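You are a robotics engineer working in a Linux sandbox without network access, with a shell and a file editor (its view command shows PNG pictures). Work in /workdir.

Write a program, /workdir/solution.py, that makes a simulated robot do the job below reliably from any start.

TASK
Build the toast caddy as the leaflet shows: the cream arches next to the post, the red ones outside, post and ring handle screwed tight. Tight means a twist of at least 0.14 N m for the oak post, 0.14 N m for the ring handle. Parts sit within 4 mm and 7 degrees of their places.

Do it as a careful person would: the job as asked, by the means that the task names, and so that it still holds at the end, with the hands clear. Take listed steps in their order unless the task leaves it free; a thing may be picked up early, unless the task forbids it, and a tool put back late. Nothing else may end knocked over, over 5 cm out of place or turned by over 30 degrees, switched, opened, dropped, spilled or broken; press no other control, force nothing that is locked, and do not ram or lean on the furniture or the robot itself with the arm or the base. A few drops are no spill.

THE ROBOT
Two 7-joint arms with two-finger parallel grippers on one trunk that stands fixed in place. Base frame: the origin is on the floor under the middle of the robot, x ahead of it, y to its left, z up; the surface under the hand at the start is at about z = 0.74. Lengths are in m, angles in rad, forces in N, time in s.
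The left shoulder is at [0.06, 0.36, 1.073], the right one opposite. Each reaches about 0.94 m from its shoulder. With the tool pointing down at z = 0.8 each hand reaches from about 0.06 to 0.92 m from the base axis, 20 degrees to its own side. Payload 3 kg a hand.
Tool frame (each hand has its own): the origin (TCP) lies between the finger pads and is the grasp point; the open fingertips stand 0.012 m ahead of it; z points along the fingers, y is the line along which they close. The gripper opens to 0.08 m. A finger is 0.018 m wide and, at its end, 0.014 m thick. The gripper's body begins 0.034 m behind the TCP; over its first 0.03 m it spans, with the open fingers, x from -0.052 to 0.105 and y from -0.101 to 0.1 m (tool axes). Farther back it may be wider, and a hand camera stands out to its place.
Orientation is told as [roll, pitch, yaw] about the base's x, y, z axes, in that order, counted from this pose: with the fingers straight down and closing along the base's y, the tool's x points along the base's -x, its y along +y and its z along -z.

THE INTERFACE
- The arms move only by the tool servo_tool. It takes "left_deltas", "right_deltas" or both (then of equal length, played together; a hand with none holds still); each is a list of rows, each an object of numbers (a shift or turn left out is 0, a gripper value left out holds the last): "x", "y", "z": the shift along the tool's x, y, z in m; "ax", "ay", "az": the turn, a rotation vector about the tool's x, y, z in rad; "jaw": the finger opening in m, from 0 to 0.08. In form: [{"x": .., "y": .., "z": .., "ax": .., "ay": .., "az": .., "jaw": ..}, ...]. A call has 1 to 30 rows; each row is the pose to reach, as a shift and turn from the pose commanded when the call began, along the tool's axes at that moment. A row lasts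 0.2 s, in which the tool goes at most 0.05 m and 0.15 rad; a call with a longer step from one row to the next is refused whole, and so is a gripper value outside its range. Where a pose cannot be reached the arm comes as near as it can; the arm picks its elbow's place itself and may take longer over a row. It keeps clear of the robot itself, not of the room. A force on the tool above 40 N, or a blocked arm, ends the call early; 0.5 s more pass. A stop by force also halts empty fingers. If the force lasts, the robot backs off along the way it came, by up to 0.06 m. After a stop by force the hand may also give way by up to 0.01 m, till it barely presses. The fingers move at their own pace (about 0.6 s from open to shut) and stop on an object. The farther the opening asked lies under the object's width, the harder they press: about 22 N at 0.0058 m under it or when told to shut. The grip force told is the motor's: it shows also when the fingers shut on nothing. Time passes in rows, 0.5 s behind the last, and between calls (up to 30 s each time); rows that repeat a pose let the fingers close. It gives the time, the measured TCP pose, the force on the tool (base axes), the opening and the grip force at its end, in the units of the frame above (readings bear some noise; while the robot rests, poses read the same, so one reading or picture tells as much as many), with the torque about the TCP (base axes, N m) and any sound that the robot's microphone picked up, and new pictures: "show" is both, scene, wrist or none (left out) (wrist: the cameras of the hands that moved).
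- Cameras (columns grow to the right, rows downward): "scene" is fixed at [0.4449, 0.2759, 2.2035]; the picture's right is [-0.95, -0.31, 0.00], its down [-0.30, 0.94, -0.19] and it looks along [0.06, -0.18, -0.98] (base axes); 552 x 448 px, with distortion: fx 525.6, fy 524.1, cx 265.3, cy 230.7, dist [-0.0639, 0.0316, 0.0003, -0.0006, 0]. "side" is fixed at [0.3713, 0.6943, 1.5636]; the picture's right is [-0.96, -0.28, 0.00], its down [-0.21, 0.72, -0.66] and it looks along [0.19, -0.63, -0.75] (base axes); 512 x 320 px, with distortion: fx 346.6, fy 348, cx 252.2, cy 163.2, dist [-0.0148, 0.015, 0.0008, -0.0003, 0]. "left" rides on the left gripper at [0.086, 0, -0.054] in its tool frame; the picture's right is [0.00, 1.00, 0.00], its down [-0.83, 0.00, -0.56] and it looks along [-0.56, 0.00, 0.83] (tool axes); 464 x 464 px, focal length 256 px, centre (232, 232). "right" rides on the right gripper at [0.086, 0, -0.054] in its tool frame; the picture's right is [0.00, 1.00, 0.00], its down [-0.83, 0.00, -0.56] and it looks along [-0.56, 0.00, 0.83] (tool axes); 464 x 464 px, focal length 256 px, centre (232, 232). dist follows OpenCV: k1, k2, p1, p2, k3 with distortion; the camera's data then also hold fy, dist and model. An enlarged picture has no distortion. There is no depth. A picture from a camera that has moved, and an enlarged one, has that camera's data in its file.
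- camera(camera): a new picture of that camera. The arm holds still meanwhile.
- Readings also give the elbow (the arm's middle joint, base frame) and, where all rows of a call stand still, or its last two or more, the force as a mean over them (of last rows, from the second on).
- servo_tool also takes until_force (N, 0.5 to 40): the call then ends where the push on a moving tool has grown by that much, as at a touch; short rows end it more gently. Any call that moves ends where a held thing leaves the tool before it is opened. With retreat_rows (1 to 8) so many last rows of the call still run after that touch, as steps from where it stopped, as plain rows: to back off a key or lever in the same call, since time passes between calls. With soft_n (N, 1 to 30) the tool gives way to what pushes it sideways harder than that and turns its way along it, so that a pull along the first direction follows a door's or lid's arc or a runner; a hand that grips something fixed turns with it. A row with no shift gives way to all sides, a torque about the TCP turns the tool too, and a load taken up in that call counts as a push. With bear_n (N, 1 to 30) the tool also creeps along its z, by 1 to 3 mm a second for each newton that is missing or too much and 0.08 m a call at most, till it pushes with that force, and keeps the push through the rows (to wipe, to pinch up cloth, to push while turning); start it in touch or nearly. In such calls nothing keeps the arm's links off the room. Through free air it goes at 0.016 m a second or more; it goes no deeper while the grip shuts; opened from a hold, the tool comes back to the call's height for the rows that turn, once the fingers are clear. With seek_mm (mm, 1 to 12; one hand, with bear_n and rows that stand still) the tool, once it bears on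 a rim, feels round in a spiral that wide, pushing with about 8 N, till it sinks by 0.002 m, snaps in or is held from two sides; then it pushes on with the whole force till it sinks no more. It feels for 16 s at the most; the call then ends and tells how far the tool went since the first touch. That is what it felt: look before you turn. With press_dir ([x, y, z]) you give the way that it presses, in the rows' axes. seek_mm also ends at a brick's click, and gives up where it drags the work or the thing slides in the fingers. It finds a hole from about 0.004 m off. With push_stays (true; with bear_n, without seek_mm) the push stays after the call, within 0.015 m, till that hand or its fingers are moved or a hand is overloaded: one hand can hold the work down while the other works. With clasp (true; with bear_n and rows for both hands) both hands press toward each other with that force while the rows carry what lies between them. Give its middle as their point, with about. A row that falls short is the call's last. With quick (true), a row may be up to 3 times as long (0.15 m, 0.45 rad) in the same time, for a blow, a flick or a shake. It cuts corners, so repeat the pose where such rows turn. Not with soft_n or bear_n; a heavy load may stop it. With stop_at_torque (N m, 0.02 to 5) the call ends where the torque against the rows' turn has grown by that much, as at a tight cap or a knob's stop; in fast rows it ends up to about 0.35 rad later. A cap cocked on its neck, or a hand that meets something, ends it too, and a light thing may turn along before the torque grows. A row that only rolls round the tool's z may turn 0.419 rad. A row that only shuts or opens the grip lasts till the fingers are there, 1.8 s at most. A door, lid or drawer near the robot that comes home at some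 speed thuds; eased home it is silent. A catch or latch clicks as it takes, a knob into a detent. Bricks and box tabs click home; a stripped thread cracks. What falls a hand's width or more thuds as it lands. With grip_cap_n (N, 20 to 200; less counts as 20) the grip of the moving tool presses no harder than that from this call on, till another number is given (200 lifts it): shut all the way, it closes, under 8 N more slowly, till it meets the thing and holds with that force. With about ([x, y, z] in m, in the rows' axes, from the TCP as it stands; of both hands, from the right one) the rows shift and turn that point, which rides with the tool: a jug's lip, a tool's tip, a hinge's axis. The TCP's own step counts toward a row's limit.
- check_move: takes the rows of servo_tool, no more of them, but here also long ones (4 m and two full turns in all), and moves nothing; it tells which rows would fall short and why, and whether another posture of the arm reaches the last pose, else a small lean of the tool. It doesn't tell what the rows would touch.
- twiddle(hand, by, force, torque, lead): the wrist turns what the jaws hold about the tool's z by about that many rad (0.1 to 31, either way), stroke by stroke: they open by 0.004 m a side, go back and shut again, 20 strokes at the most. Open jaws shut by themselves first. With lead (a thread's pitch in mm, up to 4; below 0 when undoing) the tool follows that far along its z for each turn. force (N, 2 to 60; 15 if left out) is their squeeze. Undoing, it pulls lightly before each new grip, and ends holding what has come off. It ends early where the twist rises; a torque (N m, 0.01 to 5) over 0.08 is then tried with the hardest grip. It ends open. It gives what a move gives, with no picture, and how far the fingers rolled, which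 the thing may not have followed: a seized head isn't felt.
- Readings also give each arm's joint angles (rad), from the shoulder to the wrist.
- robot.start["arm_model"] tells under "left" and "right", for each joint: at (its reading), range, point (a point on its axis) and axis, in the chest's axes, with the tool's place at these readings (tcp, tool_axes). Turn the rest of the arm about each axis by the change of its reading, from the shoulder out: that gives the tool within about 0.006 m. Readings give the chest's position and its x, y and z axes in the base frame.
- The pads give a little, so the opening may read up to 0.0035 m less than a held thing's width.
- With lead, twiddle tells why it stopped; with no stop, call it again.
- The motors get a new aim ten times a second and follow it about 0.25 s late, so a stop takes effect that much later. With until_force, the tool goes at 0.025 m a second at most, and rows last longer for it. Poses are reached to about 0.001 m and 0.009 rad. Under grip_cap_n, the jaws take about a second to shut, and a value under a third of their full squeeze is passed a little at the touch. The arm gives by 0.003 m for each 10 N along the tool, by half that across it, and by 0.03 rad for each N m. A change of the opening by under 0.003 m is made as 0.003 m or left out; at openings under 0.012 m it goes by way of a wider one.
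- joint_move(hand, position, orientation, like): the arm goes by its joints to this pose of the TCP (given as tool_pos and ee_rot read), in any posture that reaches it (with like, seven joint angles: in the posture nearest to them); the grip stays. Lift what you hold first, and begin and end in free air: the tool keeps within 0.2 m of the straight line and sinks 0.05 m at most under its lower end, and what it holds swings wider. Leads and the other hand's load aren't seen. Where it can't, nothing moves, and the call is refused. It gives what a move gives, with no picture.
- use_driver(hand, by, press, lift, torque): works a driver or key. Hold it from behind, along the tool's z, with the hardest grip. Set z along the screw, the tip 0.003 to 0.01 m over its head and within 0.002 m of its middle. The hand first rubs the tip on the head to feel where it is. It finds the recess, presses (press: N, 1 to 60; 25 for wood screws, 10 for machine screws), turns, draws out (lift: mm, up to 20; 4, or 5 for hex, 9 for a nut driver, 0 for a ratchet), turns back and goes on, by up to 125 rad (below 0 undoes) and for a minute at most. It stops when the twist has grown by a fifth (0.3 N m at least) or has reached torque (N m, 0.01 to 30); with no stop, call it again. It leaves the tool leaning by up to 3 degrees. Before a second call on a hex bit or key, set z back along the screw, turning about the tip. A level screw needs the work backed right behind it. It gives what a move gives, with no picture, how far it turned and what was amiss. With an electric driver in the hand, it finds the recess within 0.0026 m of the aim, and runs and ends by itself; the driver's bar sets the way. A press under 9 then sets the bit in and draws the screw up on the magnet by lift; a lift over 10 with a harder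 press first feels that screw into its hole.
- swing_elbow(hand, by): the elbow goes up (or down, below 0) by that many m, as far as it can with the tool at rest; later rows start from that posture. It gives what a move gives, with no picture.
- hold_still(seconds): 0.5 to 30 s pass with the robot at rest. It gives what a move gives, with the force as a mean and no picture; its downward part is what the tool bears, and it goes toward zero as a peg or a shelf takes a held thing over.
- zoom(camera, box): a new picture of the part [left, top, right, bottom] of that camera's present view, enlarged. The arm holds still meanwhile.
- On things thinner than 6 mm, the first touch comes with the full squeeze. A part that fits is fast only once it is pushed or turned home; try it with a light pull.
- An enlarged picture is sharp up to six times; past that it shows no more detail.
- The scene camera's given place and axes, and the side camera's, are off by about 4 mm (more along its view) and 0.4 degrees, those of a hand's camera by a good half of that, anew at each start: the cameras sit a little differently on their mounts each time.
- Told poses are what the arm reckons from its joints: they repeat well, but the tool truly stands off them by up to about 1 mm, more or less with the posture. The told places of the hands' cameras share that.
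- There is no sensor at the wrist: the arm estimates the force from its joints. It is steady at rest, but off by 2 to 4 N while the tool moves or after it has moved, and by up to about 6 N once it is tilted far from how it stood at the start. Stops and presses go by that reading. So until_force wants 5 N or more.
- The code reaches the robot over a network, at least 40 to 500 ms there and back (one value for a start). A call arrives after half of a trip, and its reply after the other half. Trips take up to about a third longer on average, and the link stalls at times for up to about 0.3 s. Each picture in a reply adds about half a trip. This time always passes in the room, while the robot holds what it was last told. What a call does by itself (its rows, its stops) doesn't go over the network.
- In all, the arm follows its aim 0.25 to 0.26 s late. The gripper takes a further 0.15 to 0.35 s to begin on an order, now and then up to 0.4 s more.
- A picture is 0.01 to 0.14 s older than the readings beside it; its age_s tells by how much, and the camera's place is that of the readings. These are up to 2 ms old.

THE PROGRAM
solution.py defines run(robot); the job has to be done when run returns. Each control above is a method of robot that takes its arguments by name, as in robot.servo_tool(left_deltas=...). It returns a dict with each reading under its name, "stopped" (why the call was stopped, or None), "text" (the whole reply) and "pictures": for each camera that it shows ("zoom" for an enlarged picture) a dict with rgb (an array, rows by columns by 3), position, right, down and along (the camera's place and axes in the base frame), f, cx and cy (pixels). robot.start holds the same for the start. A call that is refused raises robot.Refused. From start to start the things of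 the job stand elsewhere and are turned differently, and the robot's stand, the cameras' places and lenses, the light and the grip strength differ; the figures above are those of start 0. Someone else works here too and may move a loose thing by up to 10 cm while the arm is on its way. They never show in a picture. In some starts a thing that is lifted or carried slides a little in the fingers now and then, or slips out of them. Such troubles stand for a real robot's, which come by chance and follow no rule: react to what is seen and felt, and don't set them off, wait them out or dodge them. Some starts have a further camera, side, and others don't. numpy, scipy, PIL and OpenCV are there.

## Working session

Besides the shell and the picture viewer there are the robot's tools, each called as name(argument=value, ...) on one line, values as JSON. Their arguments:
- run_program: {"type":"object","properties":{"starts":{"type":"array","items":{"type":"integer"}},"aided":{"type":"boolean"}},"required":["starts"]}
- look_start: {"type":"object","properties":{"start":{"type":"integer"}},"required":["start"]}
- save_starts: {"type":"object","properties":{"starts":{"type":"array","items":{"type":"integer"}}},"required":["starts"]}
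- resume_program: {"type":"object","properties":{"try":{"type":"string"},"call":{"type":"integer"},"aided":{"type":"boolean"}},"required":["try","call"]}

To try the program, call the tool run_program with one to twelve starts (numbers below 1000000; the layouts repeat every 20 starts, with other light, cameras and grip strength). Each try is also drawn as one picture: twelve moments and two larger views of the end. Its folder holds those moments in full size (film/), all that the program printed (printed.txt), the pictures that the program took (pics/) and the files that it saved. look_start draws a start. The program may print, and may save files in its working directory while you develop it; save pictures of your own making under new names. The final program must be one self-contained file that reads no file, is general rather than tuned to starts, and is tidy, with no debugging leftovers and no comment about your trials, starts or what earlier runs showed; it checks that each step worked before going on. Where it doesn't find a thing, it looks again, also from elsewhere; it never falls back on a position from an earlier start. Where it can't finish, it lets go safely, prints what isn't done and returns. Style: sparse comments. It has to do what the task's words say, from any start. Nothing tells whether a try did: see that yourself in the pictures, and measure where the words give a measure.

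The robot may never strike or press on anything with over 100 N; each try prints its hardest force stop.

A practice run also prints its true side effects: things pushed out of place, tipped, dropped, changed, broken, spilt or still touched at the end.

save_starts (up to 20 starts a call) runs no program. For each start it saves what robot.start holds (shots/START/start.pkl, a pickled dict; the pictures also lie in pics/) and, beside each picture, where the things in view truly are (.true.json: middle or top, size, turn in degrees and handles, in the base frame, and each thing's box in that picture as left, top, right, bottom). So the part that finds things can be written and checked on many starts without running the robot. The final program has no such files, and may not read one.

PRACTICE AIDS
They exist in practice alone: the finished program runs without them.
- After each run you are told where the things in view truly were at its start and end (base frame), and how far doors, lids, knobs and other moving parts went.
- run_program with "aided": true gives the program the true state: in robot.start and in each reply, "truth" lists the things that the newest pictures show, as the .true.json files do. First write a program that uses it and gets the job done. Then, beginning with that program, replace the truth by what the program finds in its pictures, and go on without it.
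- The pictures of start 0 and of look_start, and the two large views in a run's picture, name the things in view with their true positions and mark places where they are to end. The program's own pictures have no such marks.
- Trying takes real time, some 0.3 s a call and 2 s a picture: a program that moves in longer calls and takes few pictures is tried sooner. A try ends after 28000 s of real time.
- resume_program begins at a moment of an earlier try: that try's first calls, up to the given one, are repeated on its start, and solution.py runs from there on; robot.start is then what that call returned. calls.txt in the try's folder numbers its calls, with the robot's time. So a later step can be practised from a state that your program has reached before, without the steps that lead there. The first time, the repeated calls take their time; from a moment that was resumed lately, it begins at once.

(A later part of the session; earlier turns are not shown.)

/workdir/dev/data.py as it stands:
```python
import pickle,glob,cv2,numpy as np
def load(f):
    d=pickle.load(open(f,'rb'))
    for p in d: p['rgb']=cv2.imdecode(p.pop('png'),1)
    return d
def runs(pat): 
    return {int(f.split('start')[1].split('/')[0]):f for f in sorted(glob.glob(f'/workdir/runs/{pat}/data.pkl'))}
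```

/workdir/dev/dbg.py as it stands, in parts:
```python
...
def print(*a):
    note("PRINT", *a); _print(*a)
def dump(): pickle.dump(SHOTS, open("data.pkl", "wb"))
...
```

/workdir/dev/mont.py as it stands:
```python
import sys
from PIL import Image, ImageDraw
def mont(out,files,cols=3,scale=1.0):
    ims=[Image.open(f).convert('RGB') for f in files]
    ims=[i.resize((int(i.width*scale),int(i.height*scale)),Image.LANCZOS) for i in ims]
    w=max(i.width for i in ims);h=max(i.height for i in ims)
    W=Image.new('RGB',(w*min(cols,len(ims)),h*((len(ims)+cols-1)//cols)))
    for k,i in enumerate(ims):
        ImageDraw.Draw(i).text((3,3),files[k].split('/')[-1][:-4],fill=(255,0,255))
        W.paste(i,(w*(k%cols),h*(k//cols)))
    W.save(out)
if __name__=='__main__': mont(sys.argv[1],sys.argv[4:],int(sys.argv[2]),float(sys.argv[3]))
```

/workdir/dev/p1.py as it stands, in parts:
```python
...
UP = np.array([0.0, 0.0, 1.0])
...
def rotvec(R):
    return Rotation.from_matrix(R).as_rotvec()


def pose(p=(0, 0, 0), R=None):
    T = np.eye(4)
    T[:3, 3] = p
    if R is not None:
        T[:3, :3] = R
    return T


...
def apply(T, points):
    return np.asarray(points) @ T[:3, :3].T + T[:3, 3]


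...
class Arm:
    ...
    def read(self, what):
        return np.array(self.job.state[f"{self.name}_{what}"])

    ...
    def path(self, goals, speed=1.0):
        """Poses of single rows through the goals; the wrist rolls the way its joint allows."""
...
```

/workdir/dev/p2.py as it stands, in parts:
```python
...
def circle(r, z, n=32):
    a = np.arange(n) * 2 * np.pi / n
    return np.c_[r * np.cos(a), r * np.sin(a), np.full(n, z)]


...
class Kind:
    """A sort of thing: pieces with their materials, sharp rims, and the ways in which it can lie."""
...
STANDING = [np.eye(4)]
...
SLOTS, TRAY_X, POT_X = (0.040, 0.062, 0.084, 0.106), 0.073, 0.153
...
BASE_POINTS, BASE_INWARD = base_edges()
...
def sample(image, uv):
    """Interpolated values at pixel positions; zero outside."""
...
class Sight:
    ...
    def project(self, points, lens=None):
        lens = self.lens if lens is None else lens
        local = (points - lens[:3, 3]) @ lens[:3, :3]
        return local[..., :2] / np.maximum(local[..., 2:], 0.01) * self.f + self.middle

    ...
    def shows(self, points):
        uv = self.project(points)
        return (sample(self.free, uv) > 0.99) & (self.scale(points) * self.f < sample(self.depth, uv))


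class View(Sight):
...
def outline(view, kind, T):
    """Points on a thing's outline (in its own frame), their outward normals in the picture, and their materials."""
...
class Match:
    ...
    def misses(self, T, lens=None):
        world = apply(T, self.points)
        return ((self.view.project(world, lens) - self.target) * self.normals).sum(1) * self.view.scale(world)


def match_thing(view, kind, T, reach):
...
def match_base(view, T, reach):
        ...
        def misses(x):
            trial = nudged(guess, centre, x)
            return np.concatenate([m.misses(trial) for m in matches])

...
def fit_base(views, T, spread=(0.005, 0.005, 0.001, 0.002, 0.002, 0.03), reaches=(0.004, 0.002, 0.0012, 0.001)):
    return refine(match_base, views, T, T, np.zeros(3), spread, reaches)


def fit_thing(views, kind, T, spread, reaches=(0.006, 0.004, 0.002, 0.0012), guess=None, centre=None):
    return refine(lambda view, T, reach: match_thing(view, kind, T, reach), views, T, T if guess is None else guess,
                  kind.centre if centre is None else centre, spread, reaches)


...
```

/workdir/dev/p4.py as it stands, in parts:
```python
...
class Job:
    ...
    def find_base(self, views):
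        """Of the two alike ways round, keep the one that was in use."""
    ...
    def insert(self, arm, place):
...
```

View /workdir/dev/m.png

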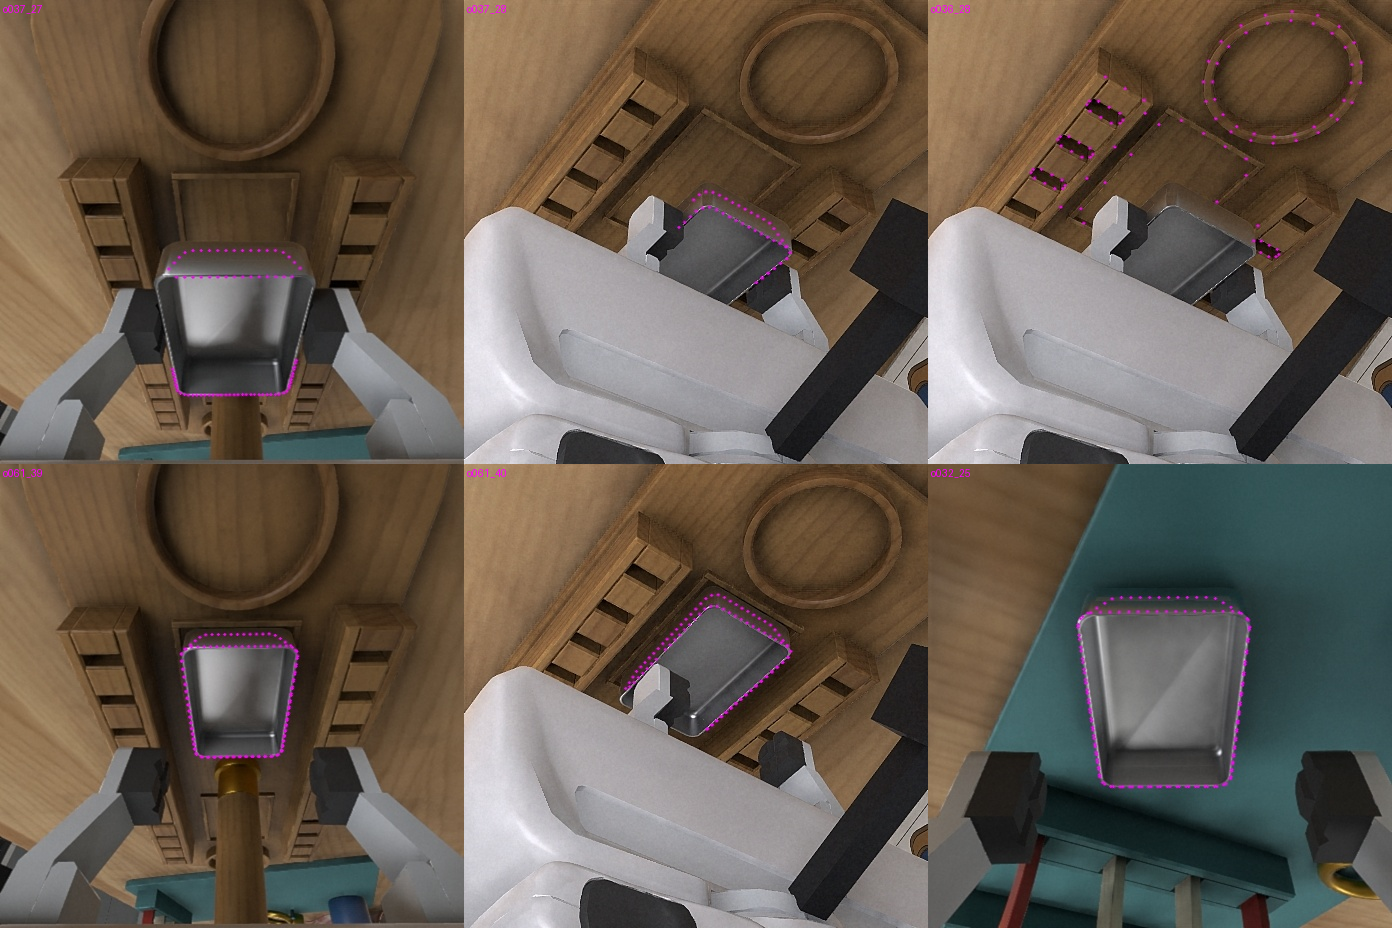

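```bash
cd /workdir/runs/013_start34; python ../../dev/mont.py /workdir/dev/m.png 3 1.0 o196_117.jpg o196_118.jpg o195_118.jpg o212_125.jpg o212_126.jpg o191_115.jpg; cd /workdir/dev; python - <<'E'
from data import *
d=load('/workdir/runs/013_start33/data.pkl')
print(d[0]['cast'],d[-1]['cast'],[ (p['hand'],p['cast']) for p in d[20:24]])
cv2.imwrite('m2.png',np.vstack([np.hstack([d[i]['rgb'] for i in r]) for r in ((0,1,2),(3,4,5))])[...,::-1])
E
```

```text
[0. 0.] [ 0.00222721 -0.0097266 ] [('right', array([ 0.00222721, -0.0097266 ])), ('right', array([ 0.00222721, -0.0097266 ])), ('left', array([-0.01654563,  0.00996606])), ('right', array([ 0.00222721, -0.0097266 ]))]
```

View /workdir/dev/m.png

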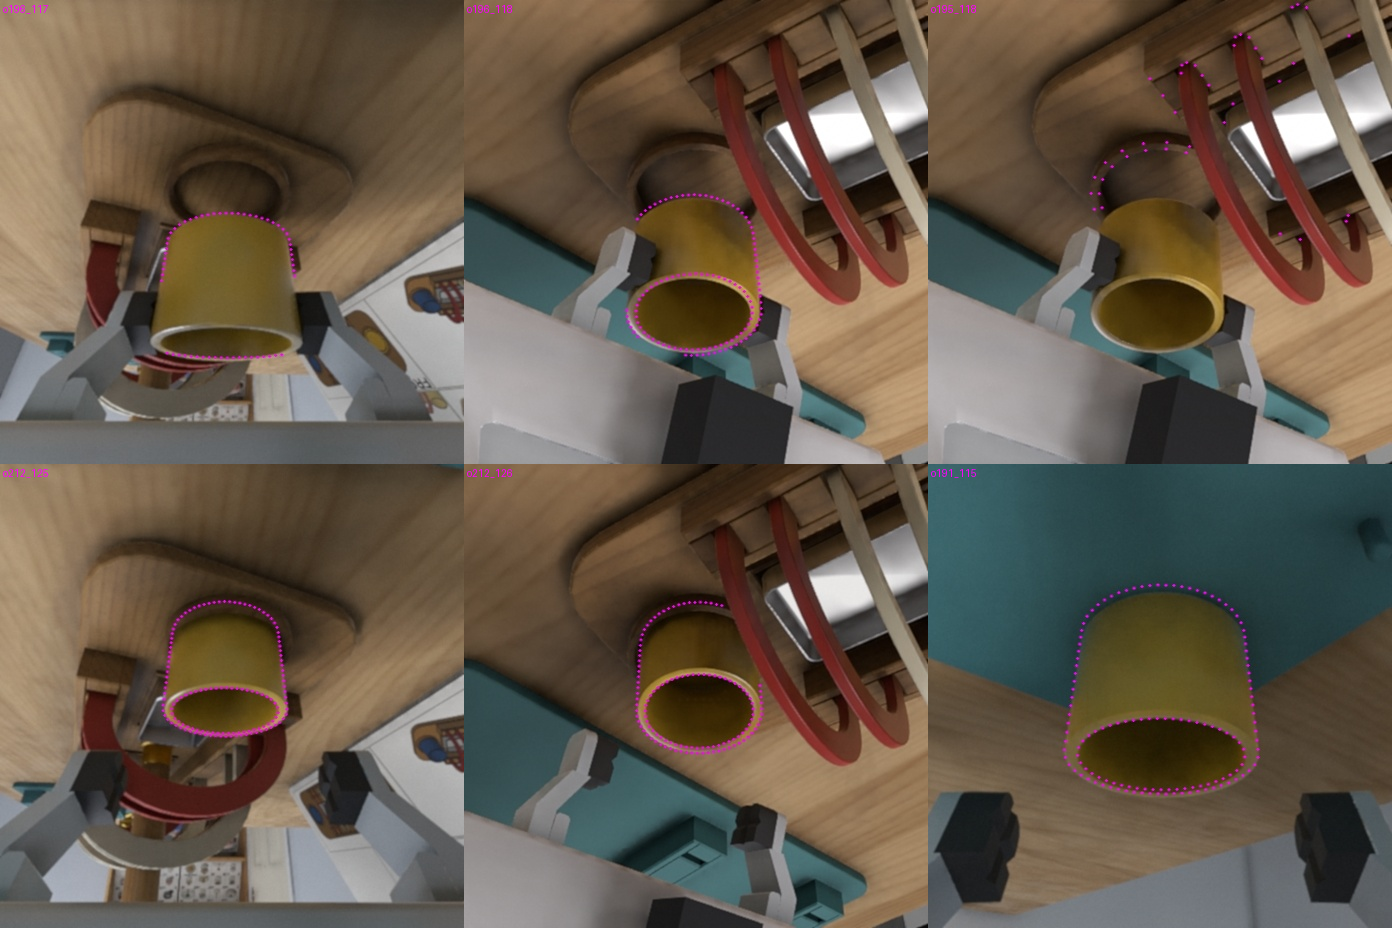

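View /workdir/dev/m2.png

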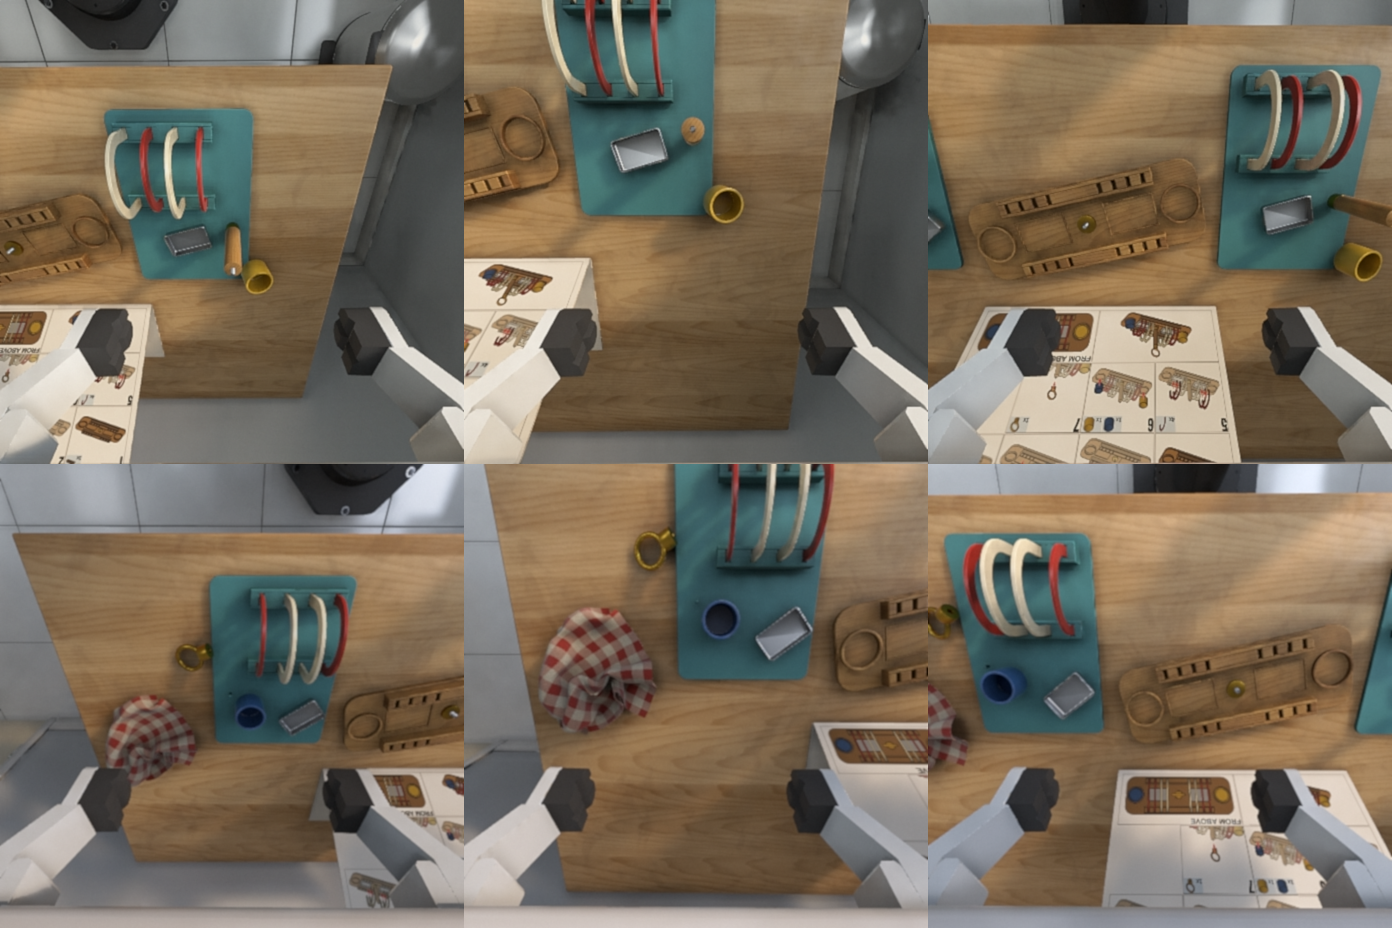

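```bash
cd /workdir/dev; cat > off.py <<'E'
import sys,time,os,re,glob; sys.path.insert(0,'/workdir/dev')
for f in ('p1','p2','p3','p4'): exec(compile(open(f'/workdir/dev/{f}.py').read(),f,'exec'))
from data import load,runs
np.set_printoptions(suppress=True,linewidth=170,precision=2)
def note(*a,**k): pass
class FA:
    def __init__(s,name): s.name=name; s.mount=np.zeros(6); s.cast=np.zeros(2)
def views_of(d,idx=None):
    arms={h:FA(h) for h in('left','right')}; out=[]
    for p in d:
        if 'mount' in p: arms[p['hand']].mount=p['mount']; arms[p['hand']].cast=p['cast']
    for i in (range(len(d)) if idx is None else idx):
        p=d[i]; a=arms[p['hand']]; a.tool=p['tool']; a.width=p['width']
        v=View(p,a); v.tag=p['tag']; v.truth=p['truth']; v.p=p; v.n=i; out.append(v)
    return arms,out
def overlay(v,items,scale=1):
    im=cv2.resize(v.p['rgb'],None,fx=scale,fy=scale,interpolation=cv2.INTER_CUBIC)
    for kind,T in items:
        P=BASE_POINTS[v.shows(apply(T,BASE_POINTS))] if kind is None else outline(v,kind,T)[0]
        if len(P):
            for q in v.project(apply(T,P)): cv2.circle(im,tuple(int(c) for c in np.clip((q*scale-.5)*16,-1e5,1e5)),12,(255,0,255),-1,cv2.LINE_AA,4)
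    return im
def sheet(ims,cols,f='/workdir/dev/m.png'):
    ims=list(ims)
    while len(ims)%cols: ims.append(ims[0]*0)
    cv2.imwrite(f,np.vstack([np.hstack(ims[i:i+cols]) for i in range(0,len(ims),cols)])[...,::-1])
def flat(v,T,z,x0,x1,y0,y1,res=0.0002):
    g=np.stack(np.meshgrid(np.arange(x0,x1,res)+res/2,np.arange(y1,y0,-res)-res/2),-1)
    return np.clip(sample(v.p['rgb'].astype(np.float32),v.project(apply(T,np.dstack([g,np.full(g.shape[:2],z)])))),0,255)
E
cat > t_geo.py <<'E'
from off import *
import pickle
out=[]
for s,f in runs('013*').items():
    d=load(f); arms,vs=views_of(d,range(14))
    B,share=find_base(vs[2:6:3]); B,sh=fit_base(vs[6:],B); print(s,share,sh)
    out.append((s,B))
pickle.dump(out,open('B013.pkl','wb'))
s,B=out[0]; d=load(runs('013*')[s]); arms,vs=views_of(d,range(6,14))
sheet([overlay(v,[(None,B)],1.5) for v in vs[:2]],2)
E
python t_geo.py
```

```text
22 0.8250883392226148 0.8937074829931972
30 0.7728085867620751 0.8160721959604641
31 0.8190298507462687 0.8600171232876712
32 0.8398637137989778 0.8641975308641975
33 0.797077922077922 0.8601784955376116
34 0.793918918918919 0.8625856164383562
```

View /workdir/dev/m.png

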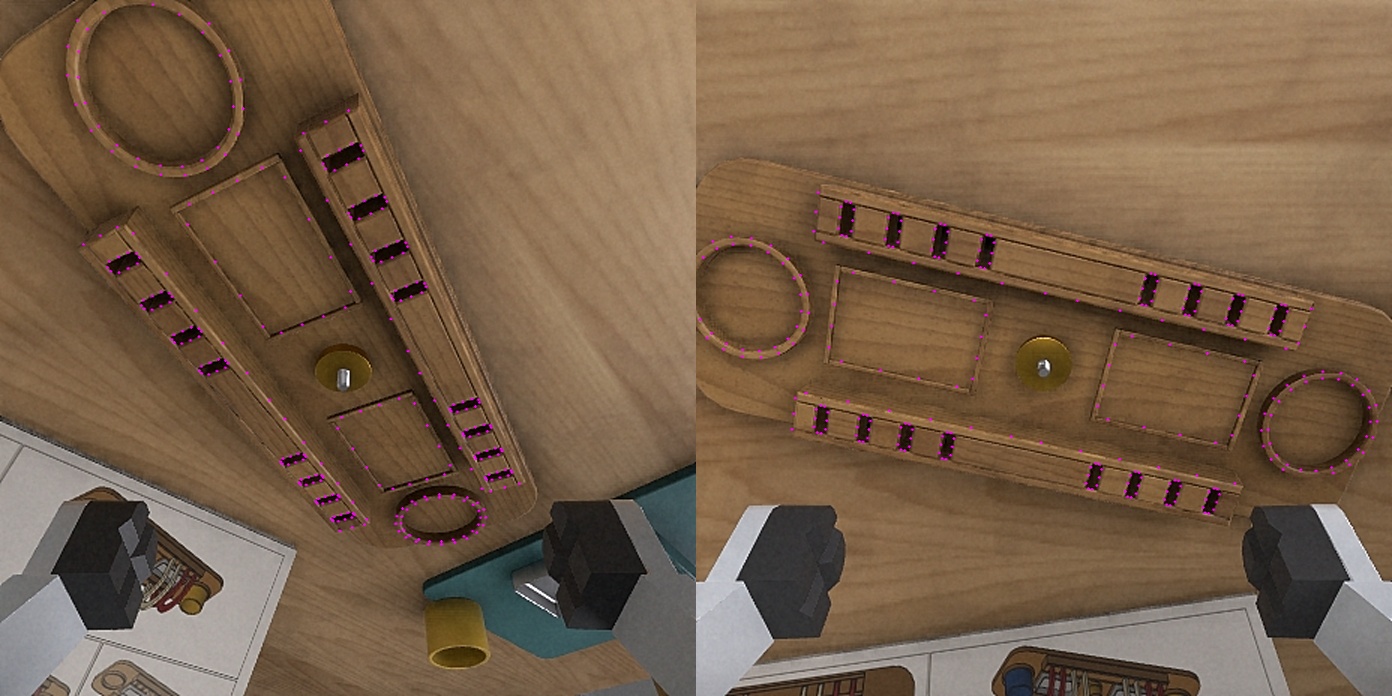

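```bash
cd /workdir/dev; cat > t_geo2.py <<'E'
from off import *
import pickle
P,I=BASE_POINTS,BASE_INWARD
def group(p,i):
    z=round(p[2]*1e3)
    if z==30:
        if abs(i[0])>.5: return 'railend' if abs(p[0])>.119 else 'slotx'
        return 'railin' if abs(p[1])<.04 else 'sloty'
    if z==15: return 'frx' if abs(i[0])>.5 else 'fry'
    r=np.hypot(abs(p[0])-POT_X,p[1]); return 'ringin' if r<.029 else 'ringout'
names=['slotx','sloty','railin','railend','frx','fry','ringin','ringout']
rows=[]
for s,B in pickle.load(open('B013.pkl','rb')):
    d=load(runs('013*')[s]); arms,vs=views_of(d,range(6,14))
    for v in vs:
        T,sh=fit_base([v],B,(.003,.003,.003,.005,.005,.01)); m=match_base(v,T,.0025)
        idx=[np.flatnonzero((P==p).all(1))[0] for p in m.points]
        r=m.misses(T); pts=m.points
        def d_(dp):
            m.points=pts+dp; o=(m.misses(T)-r)/1e-4; m.points=pts; return o
        a=d_(I[idx]*1e-4); b=d_(UP*1e-4); c=d_(np.sign(pts[:,:1])*[1e-4,0,0])
        rows+=[(names.index(group(P[i],I[i])),r[k],a[k],b[k],c[k],m.weight[k]) for k,i in enumerate(idx)]
R=np.array(rows)
for g,n in enumerate(names):
    x=R[(R[:,0]==g)&(R[:,5]>.3)]
    f=least_squares(lambda p:np.r_[x[:,1]*1e3+x[:,2:5]@p,.3*p],np.zeros(3),loss='cauchy',f_scale=.4)
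    print(n,len(x),(R[:,0]==g).sum(),'inward,z,outx',f.x,'mad',np.median(np.abs(f.fun)).round(2))
E
python t_geo2.py; python - <<'E'
import sys; sys.path.insert(0,'/workdir/dev')
from data import *
d=load('/workdir/runs/013_start34/data.pkl')
ims=[]
for n,(x,y),h in ((117,(228,250),110),(118,(228,235),110),(115,(235,225),120),(128,(232,232),120)):
    im=d[n]['rgb'][y-h:y+h,x-h:x+h].astype(float)
    im=np.clip(255*(im/255)**0.7,0,255).astype('uint8')
    ims.append(cv2.resize(im,(600,600),interpolation=cv2.INTER_CUBIC))
cv2.imwrite('/workdir/dev/m.png',np.vstack([np.hstack(ims[:2]),np.hstack(ims[2:])])[...,::-1])
E
```

```text
slotx 4597 4608 inward,z,outx [ 0.   -0.04  0.01] mad 0.13
sloty 3070 3072 inward,z,outx [-0.06 -0.01 -0.02] mad 0.15
railin 1149 1151 inward,z,outx [ 0.18 -0.15  0.06] mad 0.18
railend 274 564 inward,z,outx [ 0.1  -0.15 -0.1 ] mad 0.24
frx 643 768 inward,z,outx [-0.04  0.25 -0.03] mad 0.12
fry 382 768 inward,z,outx [-0.    0.26  0.01] mad 0.1
ringin 1383 1589 inward,z,outx [ 0.06 -0.18  0.03] mad 0.18
ringout 1188 1538 inward,z,outx [-0.01  0.24 -0.02] mad 0.15
```

View /workdir/dev/m.png

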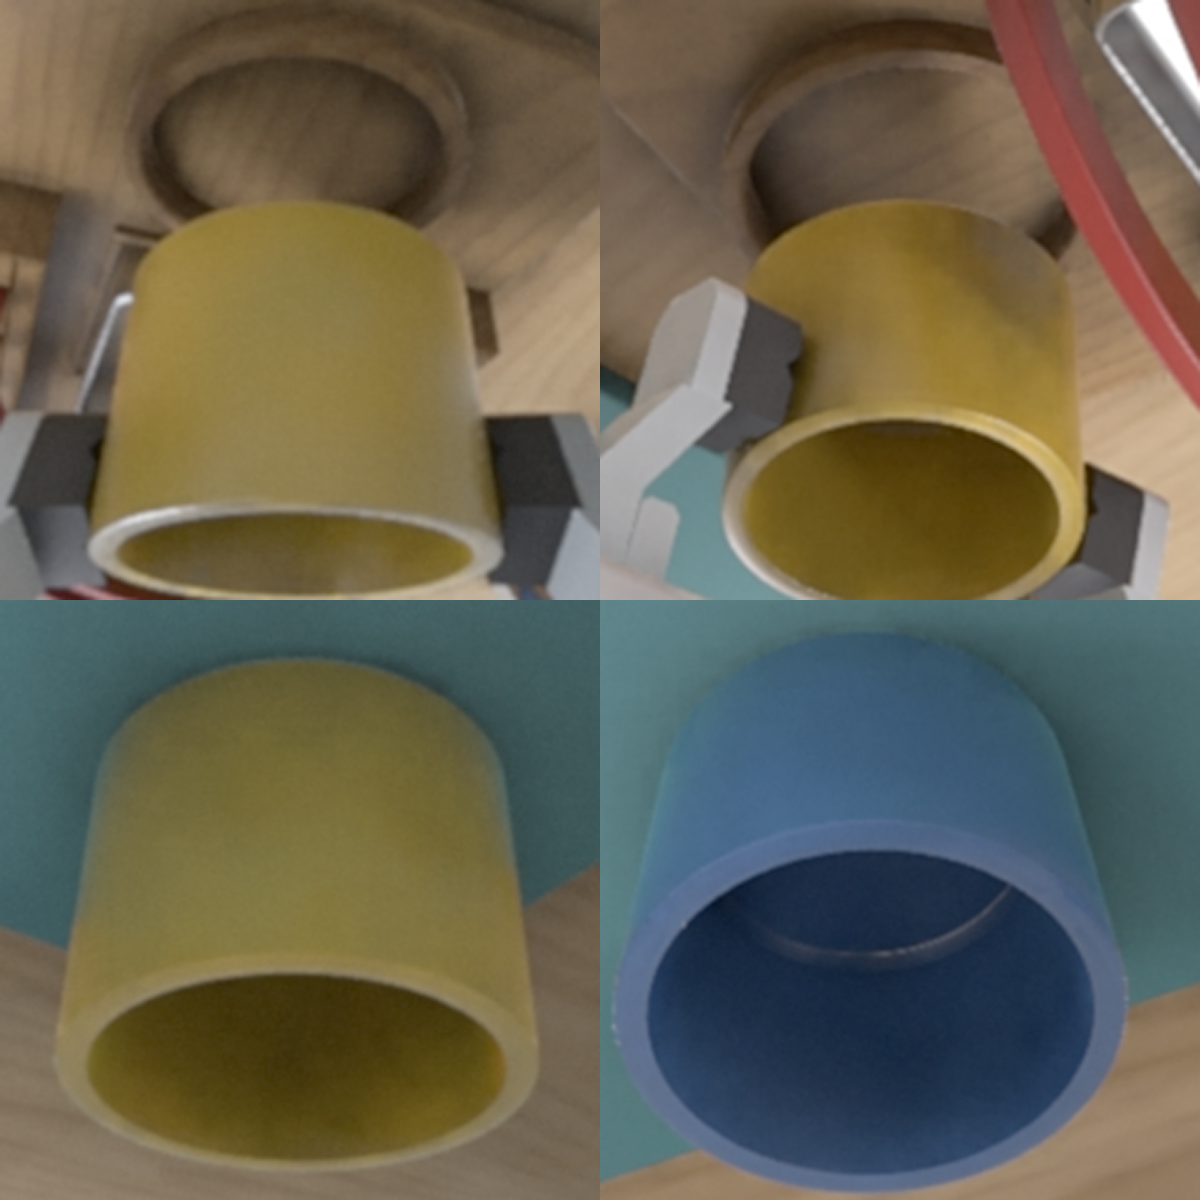

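```bash
cd /workdir/dev; sed -n '194,213p' ../runs/013_start34/log.txt | cut -c1-100 | grep -E "anchor|base"; grep -h anchor ../runs/013_start34/log.txt | awk '{printf "%s %s %s %s | ", $4,$5,$6,$7} NR%2==0{print ""}' | sed -n '15,33p'; cat > t_pot.py <<'E'
from off import *
d=load(runs('013*')[34])
def pot(name,mat,r,r0,h0,ri,H):
    k=Kind(name,[np.r_[circle(r0,0),circle(r-(r-r0)*.3,h0*.3),circle(r,h0),circle(r,H)]],mat,STANDING,[circle(ri,H)],16); return k
for idx,name,mat,c in (((114,115),'b','brass',(.594,.307,.748)),((127,128),'j','blue',(.601,-.445,.748))):
    arms,vs=views_of(d,idx)
    for r0,h0,ri,H in ((.026,.001,.0225,.04),(.024,.002,.0225,.04),(.023,.003,.0225,.04),(.022,.004,.0225,.04),(.021,.005,.0225,.04),(.022,.004,.022,.04),(.022,.004,.023,.04),(.02,.006,.0225,.04)):
        k=pot(name,mat,.026,r0,h0,ri,H); T=pose(c)
        T,sh=fit_thing(vs,k,T,[.003,.003,.003,.05,.05,.001],(.005,.003,.002,.001,.001))
        ms=[match_thing(v,k,T,.0015) for v in vs]
        def part(sel): 
            e=np.concatenate([m.misses(T)[sel(m.points)&(m.weight>.2)] for m in ms]); return f'{np.median(e)*1e3:.2f}({len(e)})' if len(e) else '-'
        rad=lambda p:np.hypot(p[:,0],p[:,1])
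        print(name,r0,h0,ri,f'{sh:.2f}',(T[:3,3]-c)*1e3,rotvec(T[:3,:3])*1e3,'bot',part(lambda p:p[:,2]<.006),'side',part(lambda p:(p[:,2]>.008)&(p[:,2]<.035)),'top',part(lambda p:(p[:,2]>.039)&(rad(p)>.024)),'in',part(lambda p:(p[:,2]>.039)&(rad(p)<.024)))
E
python t_pot.py
```

```text
193 t638 base [-0.44 0.56 -0.31] -0.0816 0.772
194 t644    anchor [0.64 -0.09 0.02] 0.542 #117
195 t644    anchor [0.5 -0.1 1.0] 0.659 #118
198 t649    anchor [-0.66 0.19 0.20] 0.531 #119
199 t649    anchor [1.2 -0.6 1.0] 0.558 #120
202 t654    anchor [0.06 -0.01 0.29] 0.519 #121
203 t654    anchor [1.2 -0.4 1.2] 0.548 #122
206 t659    anchor [0.10 -0.06 -0.02] 0.549 #123
207 t659    anchor [1.2 -0.5 1.2] 0.571 #124
210 t666    anchor [-0.57 0.57 0.07] 0.508 #125
211 t666    anchor [1.4 -0.6 1.1] 0.605 #126
[-0.32 0.18 -0.23] 0.924 | [0.46 -0.35 0.25] 0.867 | 
[0.10 -0.01 -0.10] 0.906 | [0.3 1.0 0.4] 0.913 | 
[-0.10 -0.11 -0.25] 0.891 | [0.5 1.1 0.5] 0.856 | 
[-0.31 -0.06 0.23] 0.895 | [0.79 -0.09 0.48] 0.911 | 
[0.14 0.23 -0.23] 0.812 | [0.37 -0.65 0.54] 0.911 | 
[0.10 -0.13 0.39] 0.808 | [0.43 -0.42 0.63] 0.859 | 
[0.04 0.06 -0.05] 0.764 | [0.49 -0.43 0.62] 0.823 | 
[0.16 0.29 0.45] 0.835 | [0.33 0.29 -0.07] 0.913 | 
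[-0.40 -0.40 0.35] 0.853 | [0.86 0.88 -0.63] 0.895 | 
[-0.03 -0.09 -0.27] 0.762 | [-0.31 -0.42 -0.89] 0.821 | 
[-0.53 0.35 -0.17] 0.744 | [0.50 -1.00 -0.90] 0.878 | 
[0.21 -0.00 -0.40] 0.661 | [0.2 1.5 -0.0] 0.605 | 
[-0.24 0.20 -0.06] 0.514 | [0.1 1.2 0.6] 0.6 | 
[0.09 0.04 0.97] 0.833 | [0.9 -1.4 -0.6] 0.743 | 
[0.45 -0.19 0.09] 0.848 | [-0.14 -0.31 -0.18] 0.792 | 
[0.48 0.36 -0.29] 0.882 | [-0.57 0.80 -0.66] 0.933 | 
[-0.76 -0.36 -0.56] 0.707 | [0.2 1.2 -0.0] 0.861 | 
[0.64 -0.09 0.02] 0.542 | [0.5 -0.1 1.0] 0.659 | 
[-0.66 0.19 0.20] 0.531 | [1.2 -0.6 1.0] 0.558 | 
b 0.026 0.001 0.0225 0.59 [ 1.19  0.83 -0.29] [1.17 1.46 0.01] bot 1.73(26) side 0.55(23) top 0.25(57) in -0.03(107)
b 0.024 0.002 0.0225 0.62 [ 1.21  0.78 -0.28] [0.06 0.99 0.01] bot 0.91(27) side 0.57(23) top 0.28(57) in -0.03(107)
b 0.023 0.003 0.0225 0.69 [ 1.25  0.89 -0.28] [2.05 0.48 0.01] bot 0.38(26) side 0.54(23) top 0.26(57) in -0.03(107)
b 0.022 0.004 0.0225 0.69 [ 1.23  0.88 -0.3 ] [2.04 0.82 0.  ] bot 0.02(27) side 0.53(24) top 0.27(57) in -0.02(107)
b 0.021 0.005 0.0225 0.67 [ 1.03  0.76 -0.35] [0.23 4.84 0.01] bot -0.24(30) side 0.51(26) top 0.23(57) in -0.04(106)
b 0.022 0.004 0.022 0.64 [ 1.8   0.92 -0.37] [ -3.09 -15.77   0.01] bot -0.10(26) side 0.45(25) top 0.28(56) in -0.29(105)
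b 0.022 0.004 0.023 0.66 [ 0.85  1.18 -0.4 ] [ 8.64 18.87 -0.  ] bot 0.04(28) side 0.42(24) top 0.27(57) in 0.14(108)
b 0.02 0.006 0.0225 0.66 [ 0.46 -0.1  -0.78] [-16.33  21.92   0.  ] bot -0.08(23) side 0.44(24) top 0.17(60) in -0.01(107)
j 0.026 0.001 0.0225 0.84 [ 1.23  0.81 -0.11] [5.04 0.81 0.  ] bot 0.80(57) side 0.07(26) top 0.06(76) in -0.08(117)
j 0.024 0.002 0.0225 0.95 [ 1.32  0.68 -0.1 ] [ 1.86 -1.31 -0.  ] bot 0.24(57) side 0.13(26) top 0.07(76) in -0.10(117)
j 0.023 0.003 0.0225 0.95 [ 1.22  0.69 -0.12] [1.76 1.38 0.  ] bot -0.00(56) side 0.09(26) top 0.05(76) in -0.09(117)
j 0.022 0.004 0.0225 0.90 [ 1.17  0.76 -0.12] [ 3.31  2.8  -0.  ] bot -0.33(55) side 0.08(26) top 0.03(75) in -0.09(117)
j 0.021 0.005 0.0225 0.86 [ 1.19  0.75 -0.11] [3.09 2.21 0.  ] bot -0.74(54) side 0.10(26) top 0.04(76) in -0.09(117)
j 0.022 0.004 0.022 0.84 [ 1.49  0.89 -0.25] [  8.42 -10.47   0.  ] bot -0.38(54) side 0.09(26) top -0.00(76) in -0.49(115)
j 0.022 0.004 0.023 0.93 [ 0.85  0.56 -0.16] [-4.52 16.82 -0.01] bot -0.29(53) side 0.10(28) top -0.02(76) in 0.27(119)
j 0.02 0.006 0.0225 0.83 [ 1.2   0.74 -0.11] [2.97 1.8  0.01] bot -1.58(22) side 0.07(27) top 0.05(76) in -0.09(117)
```

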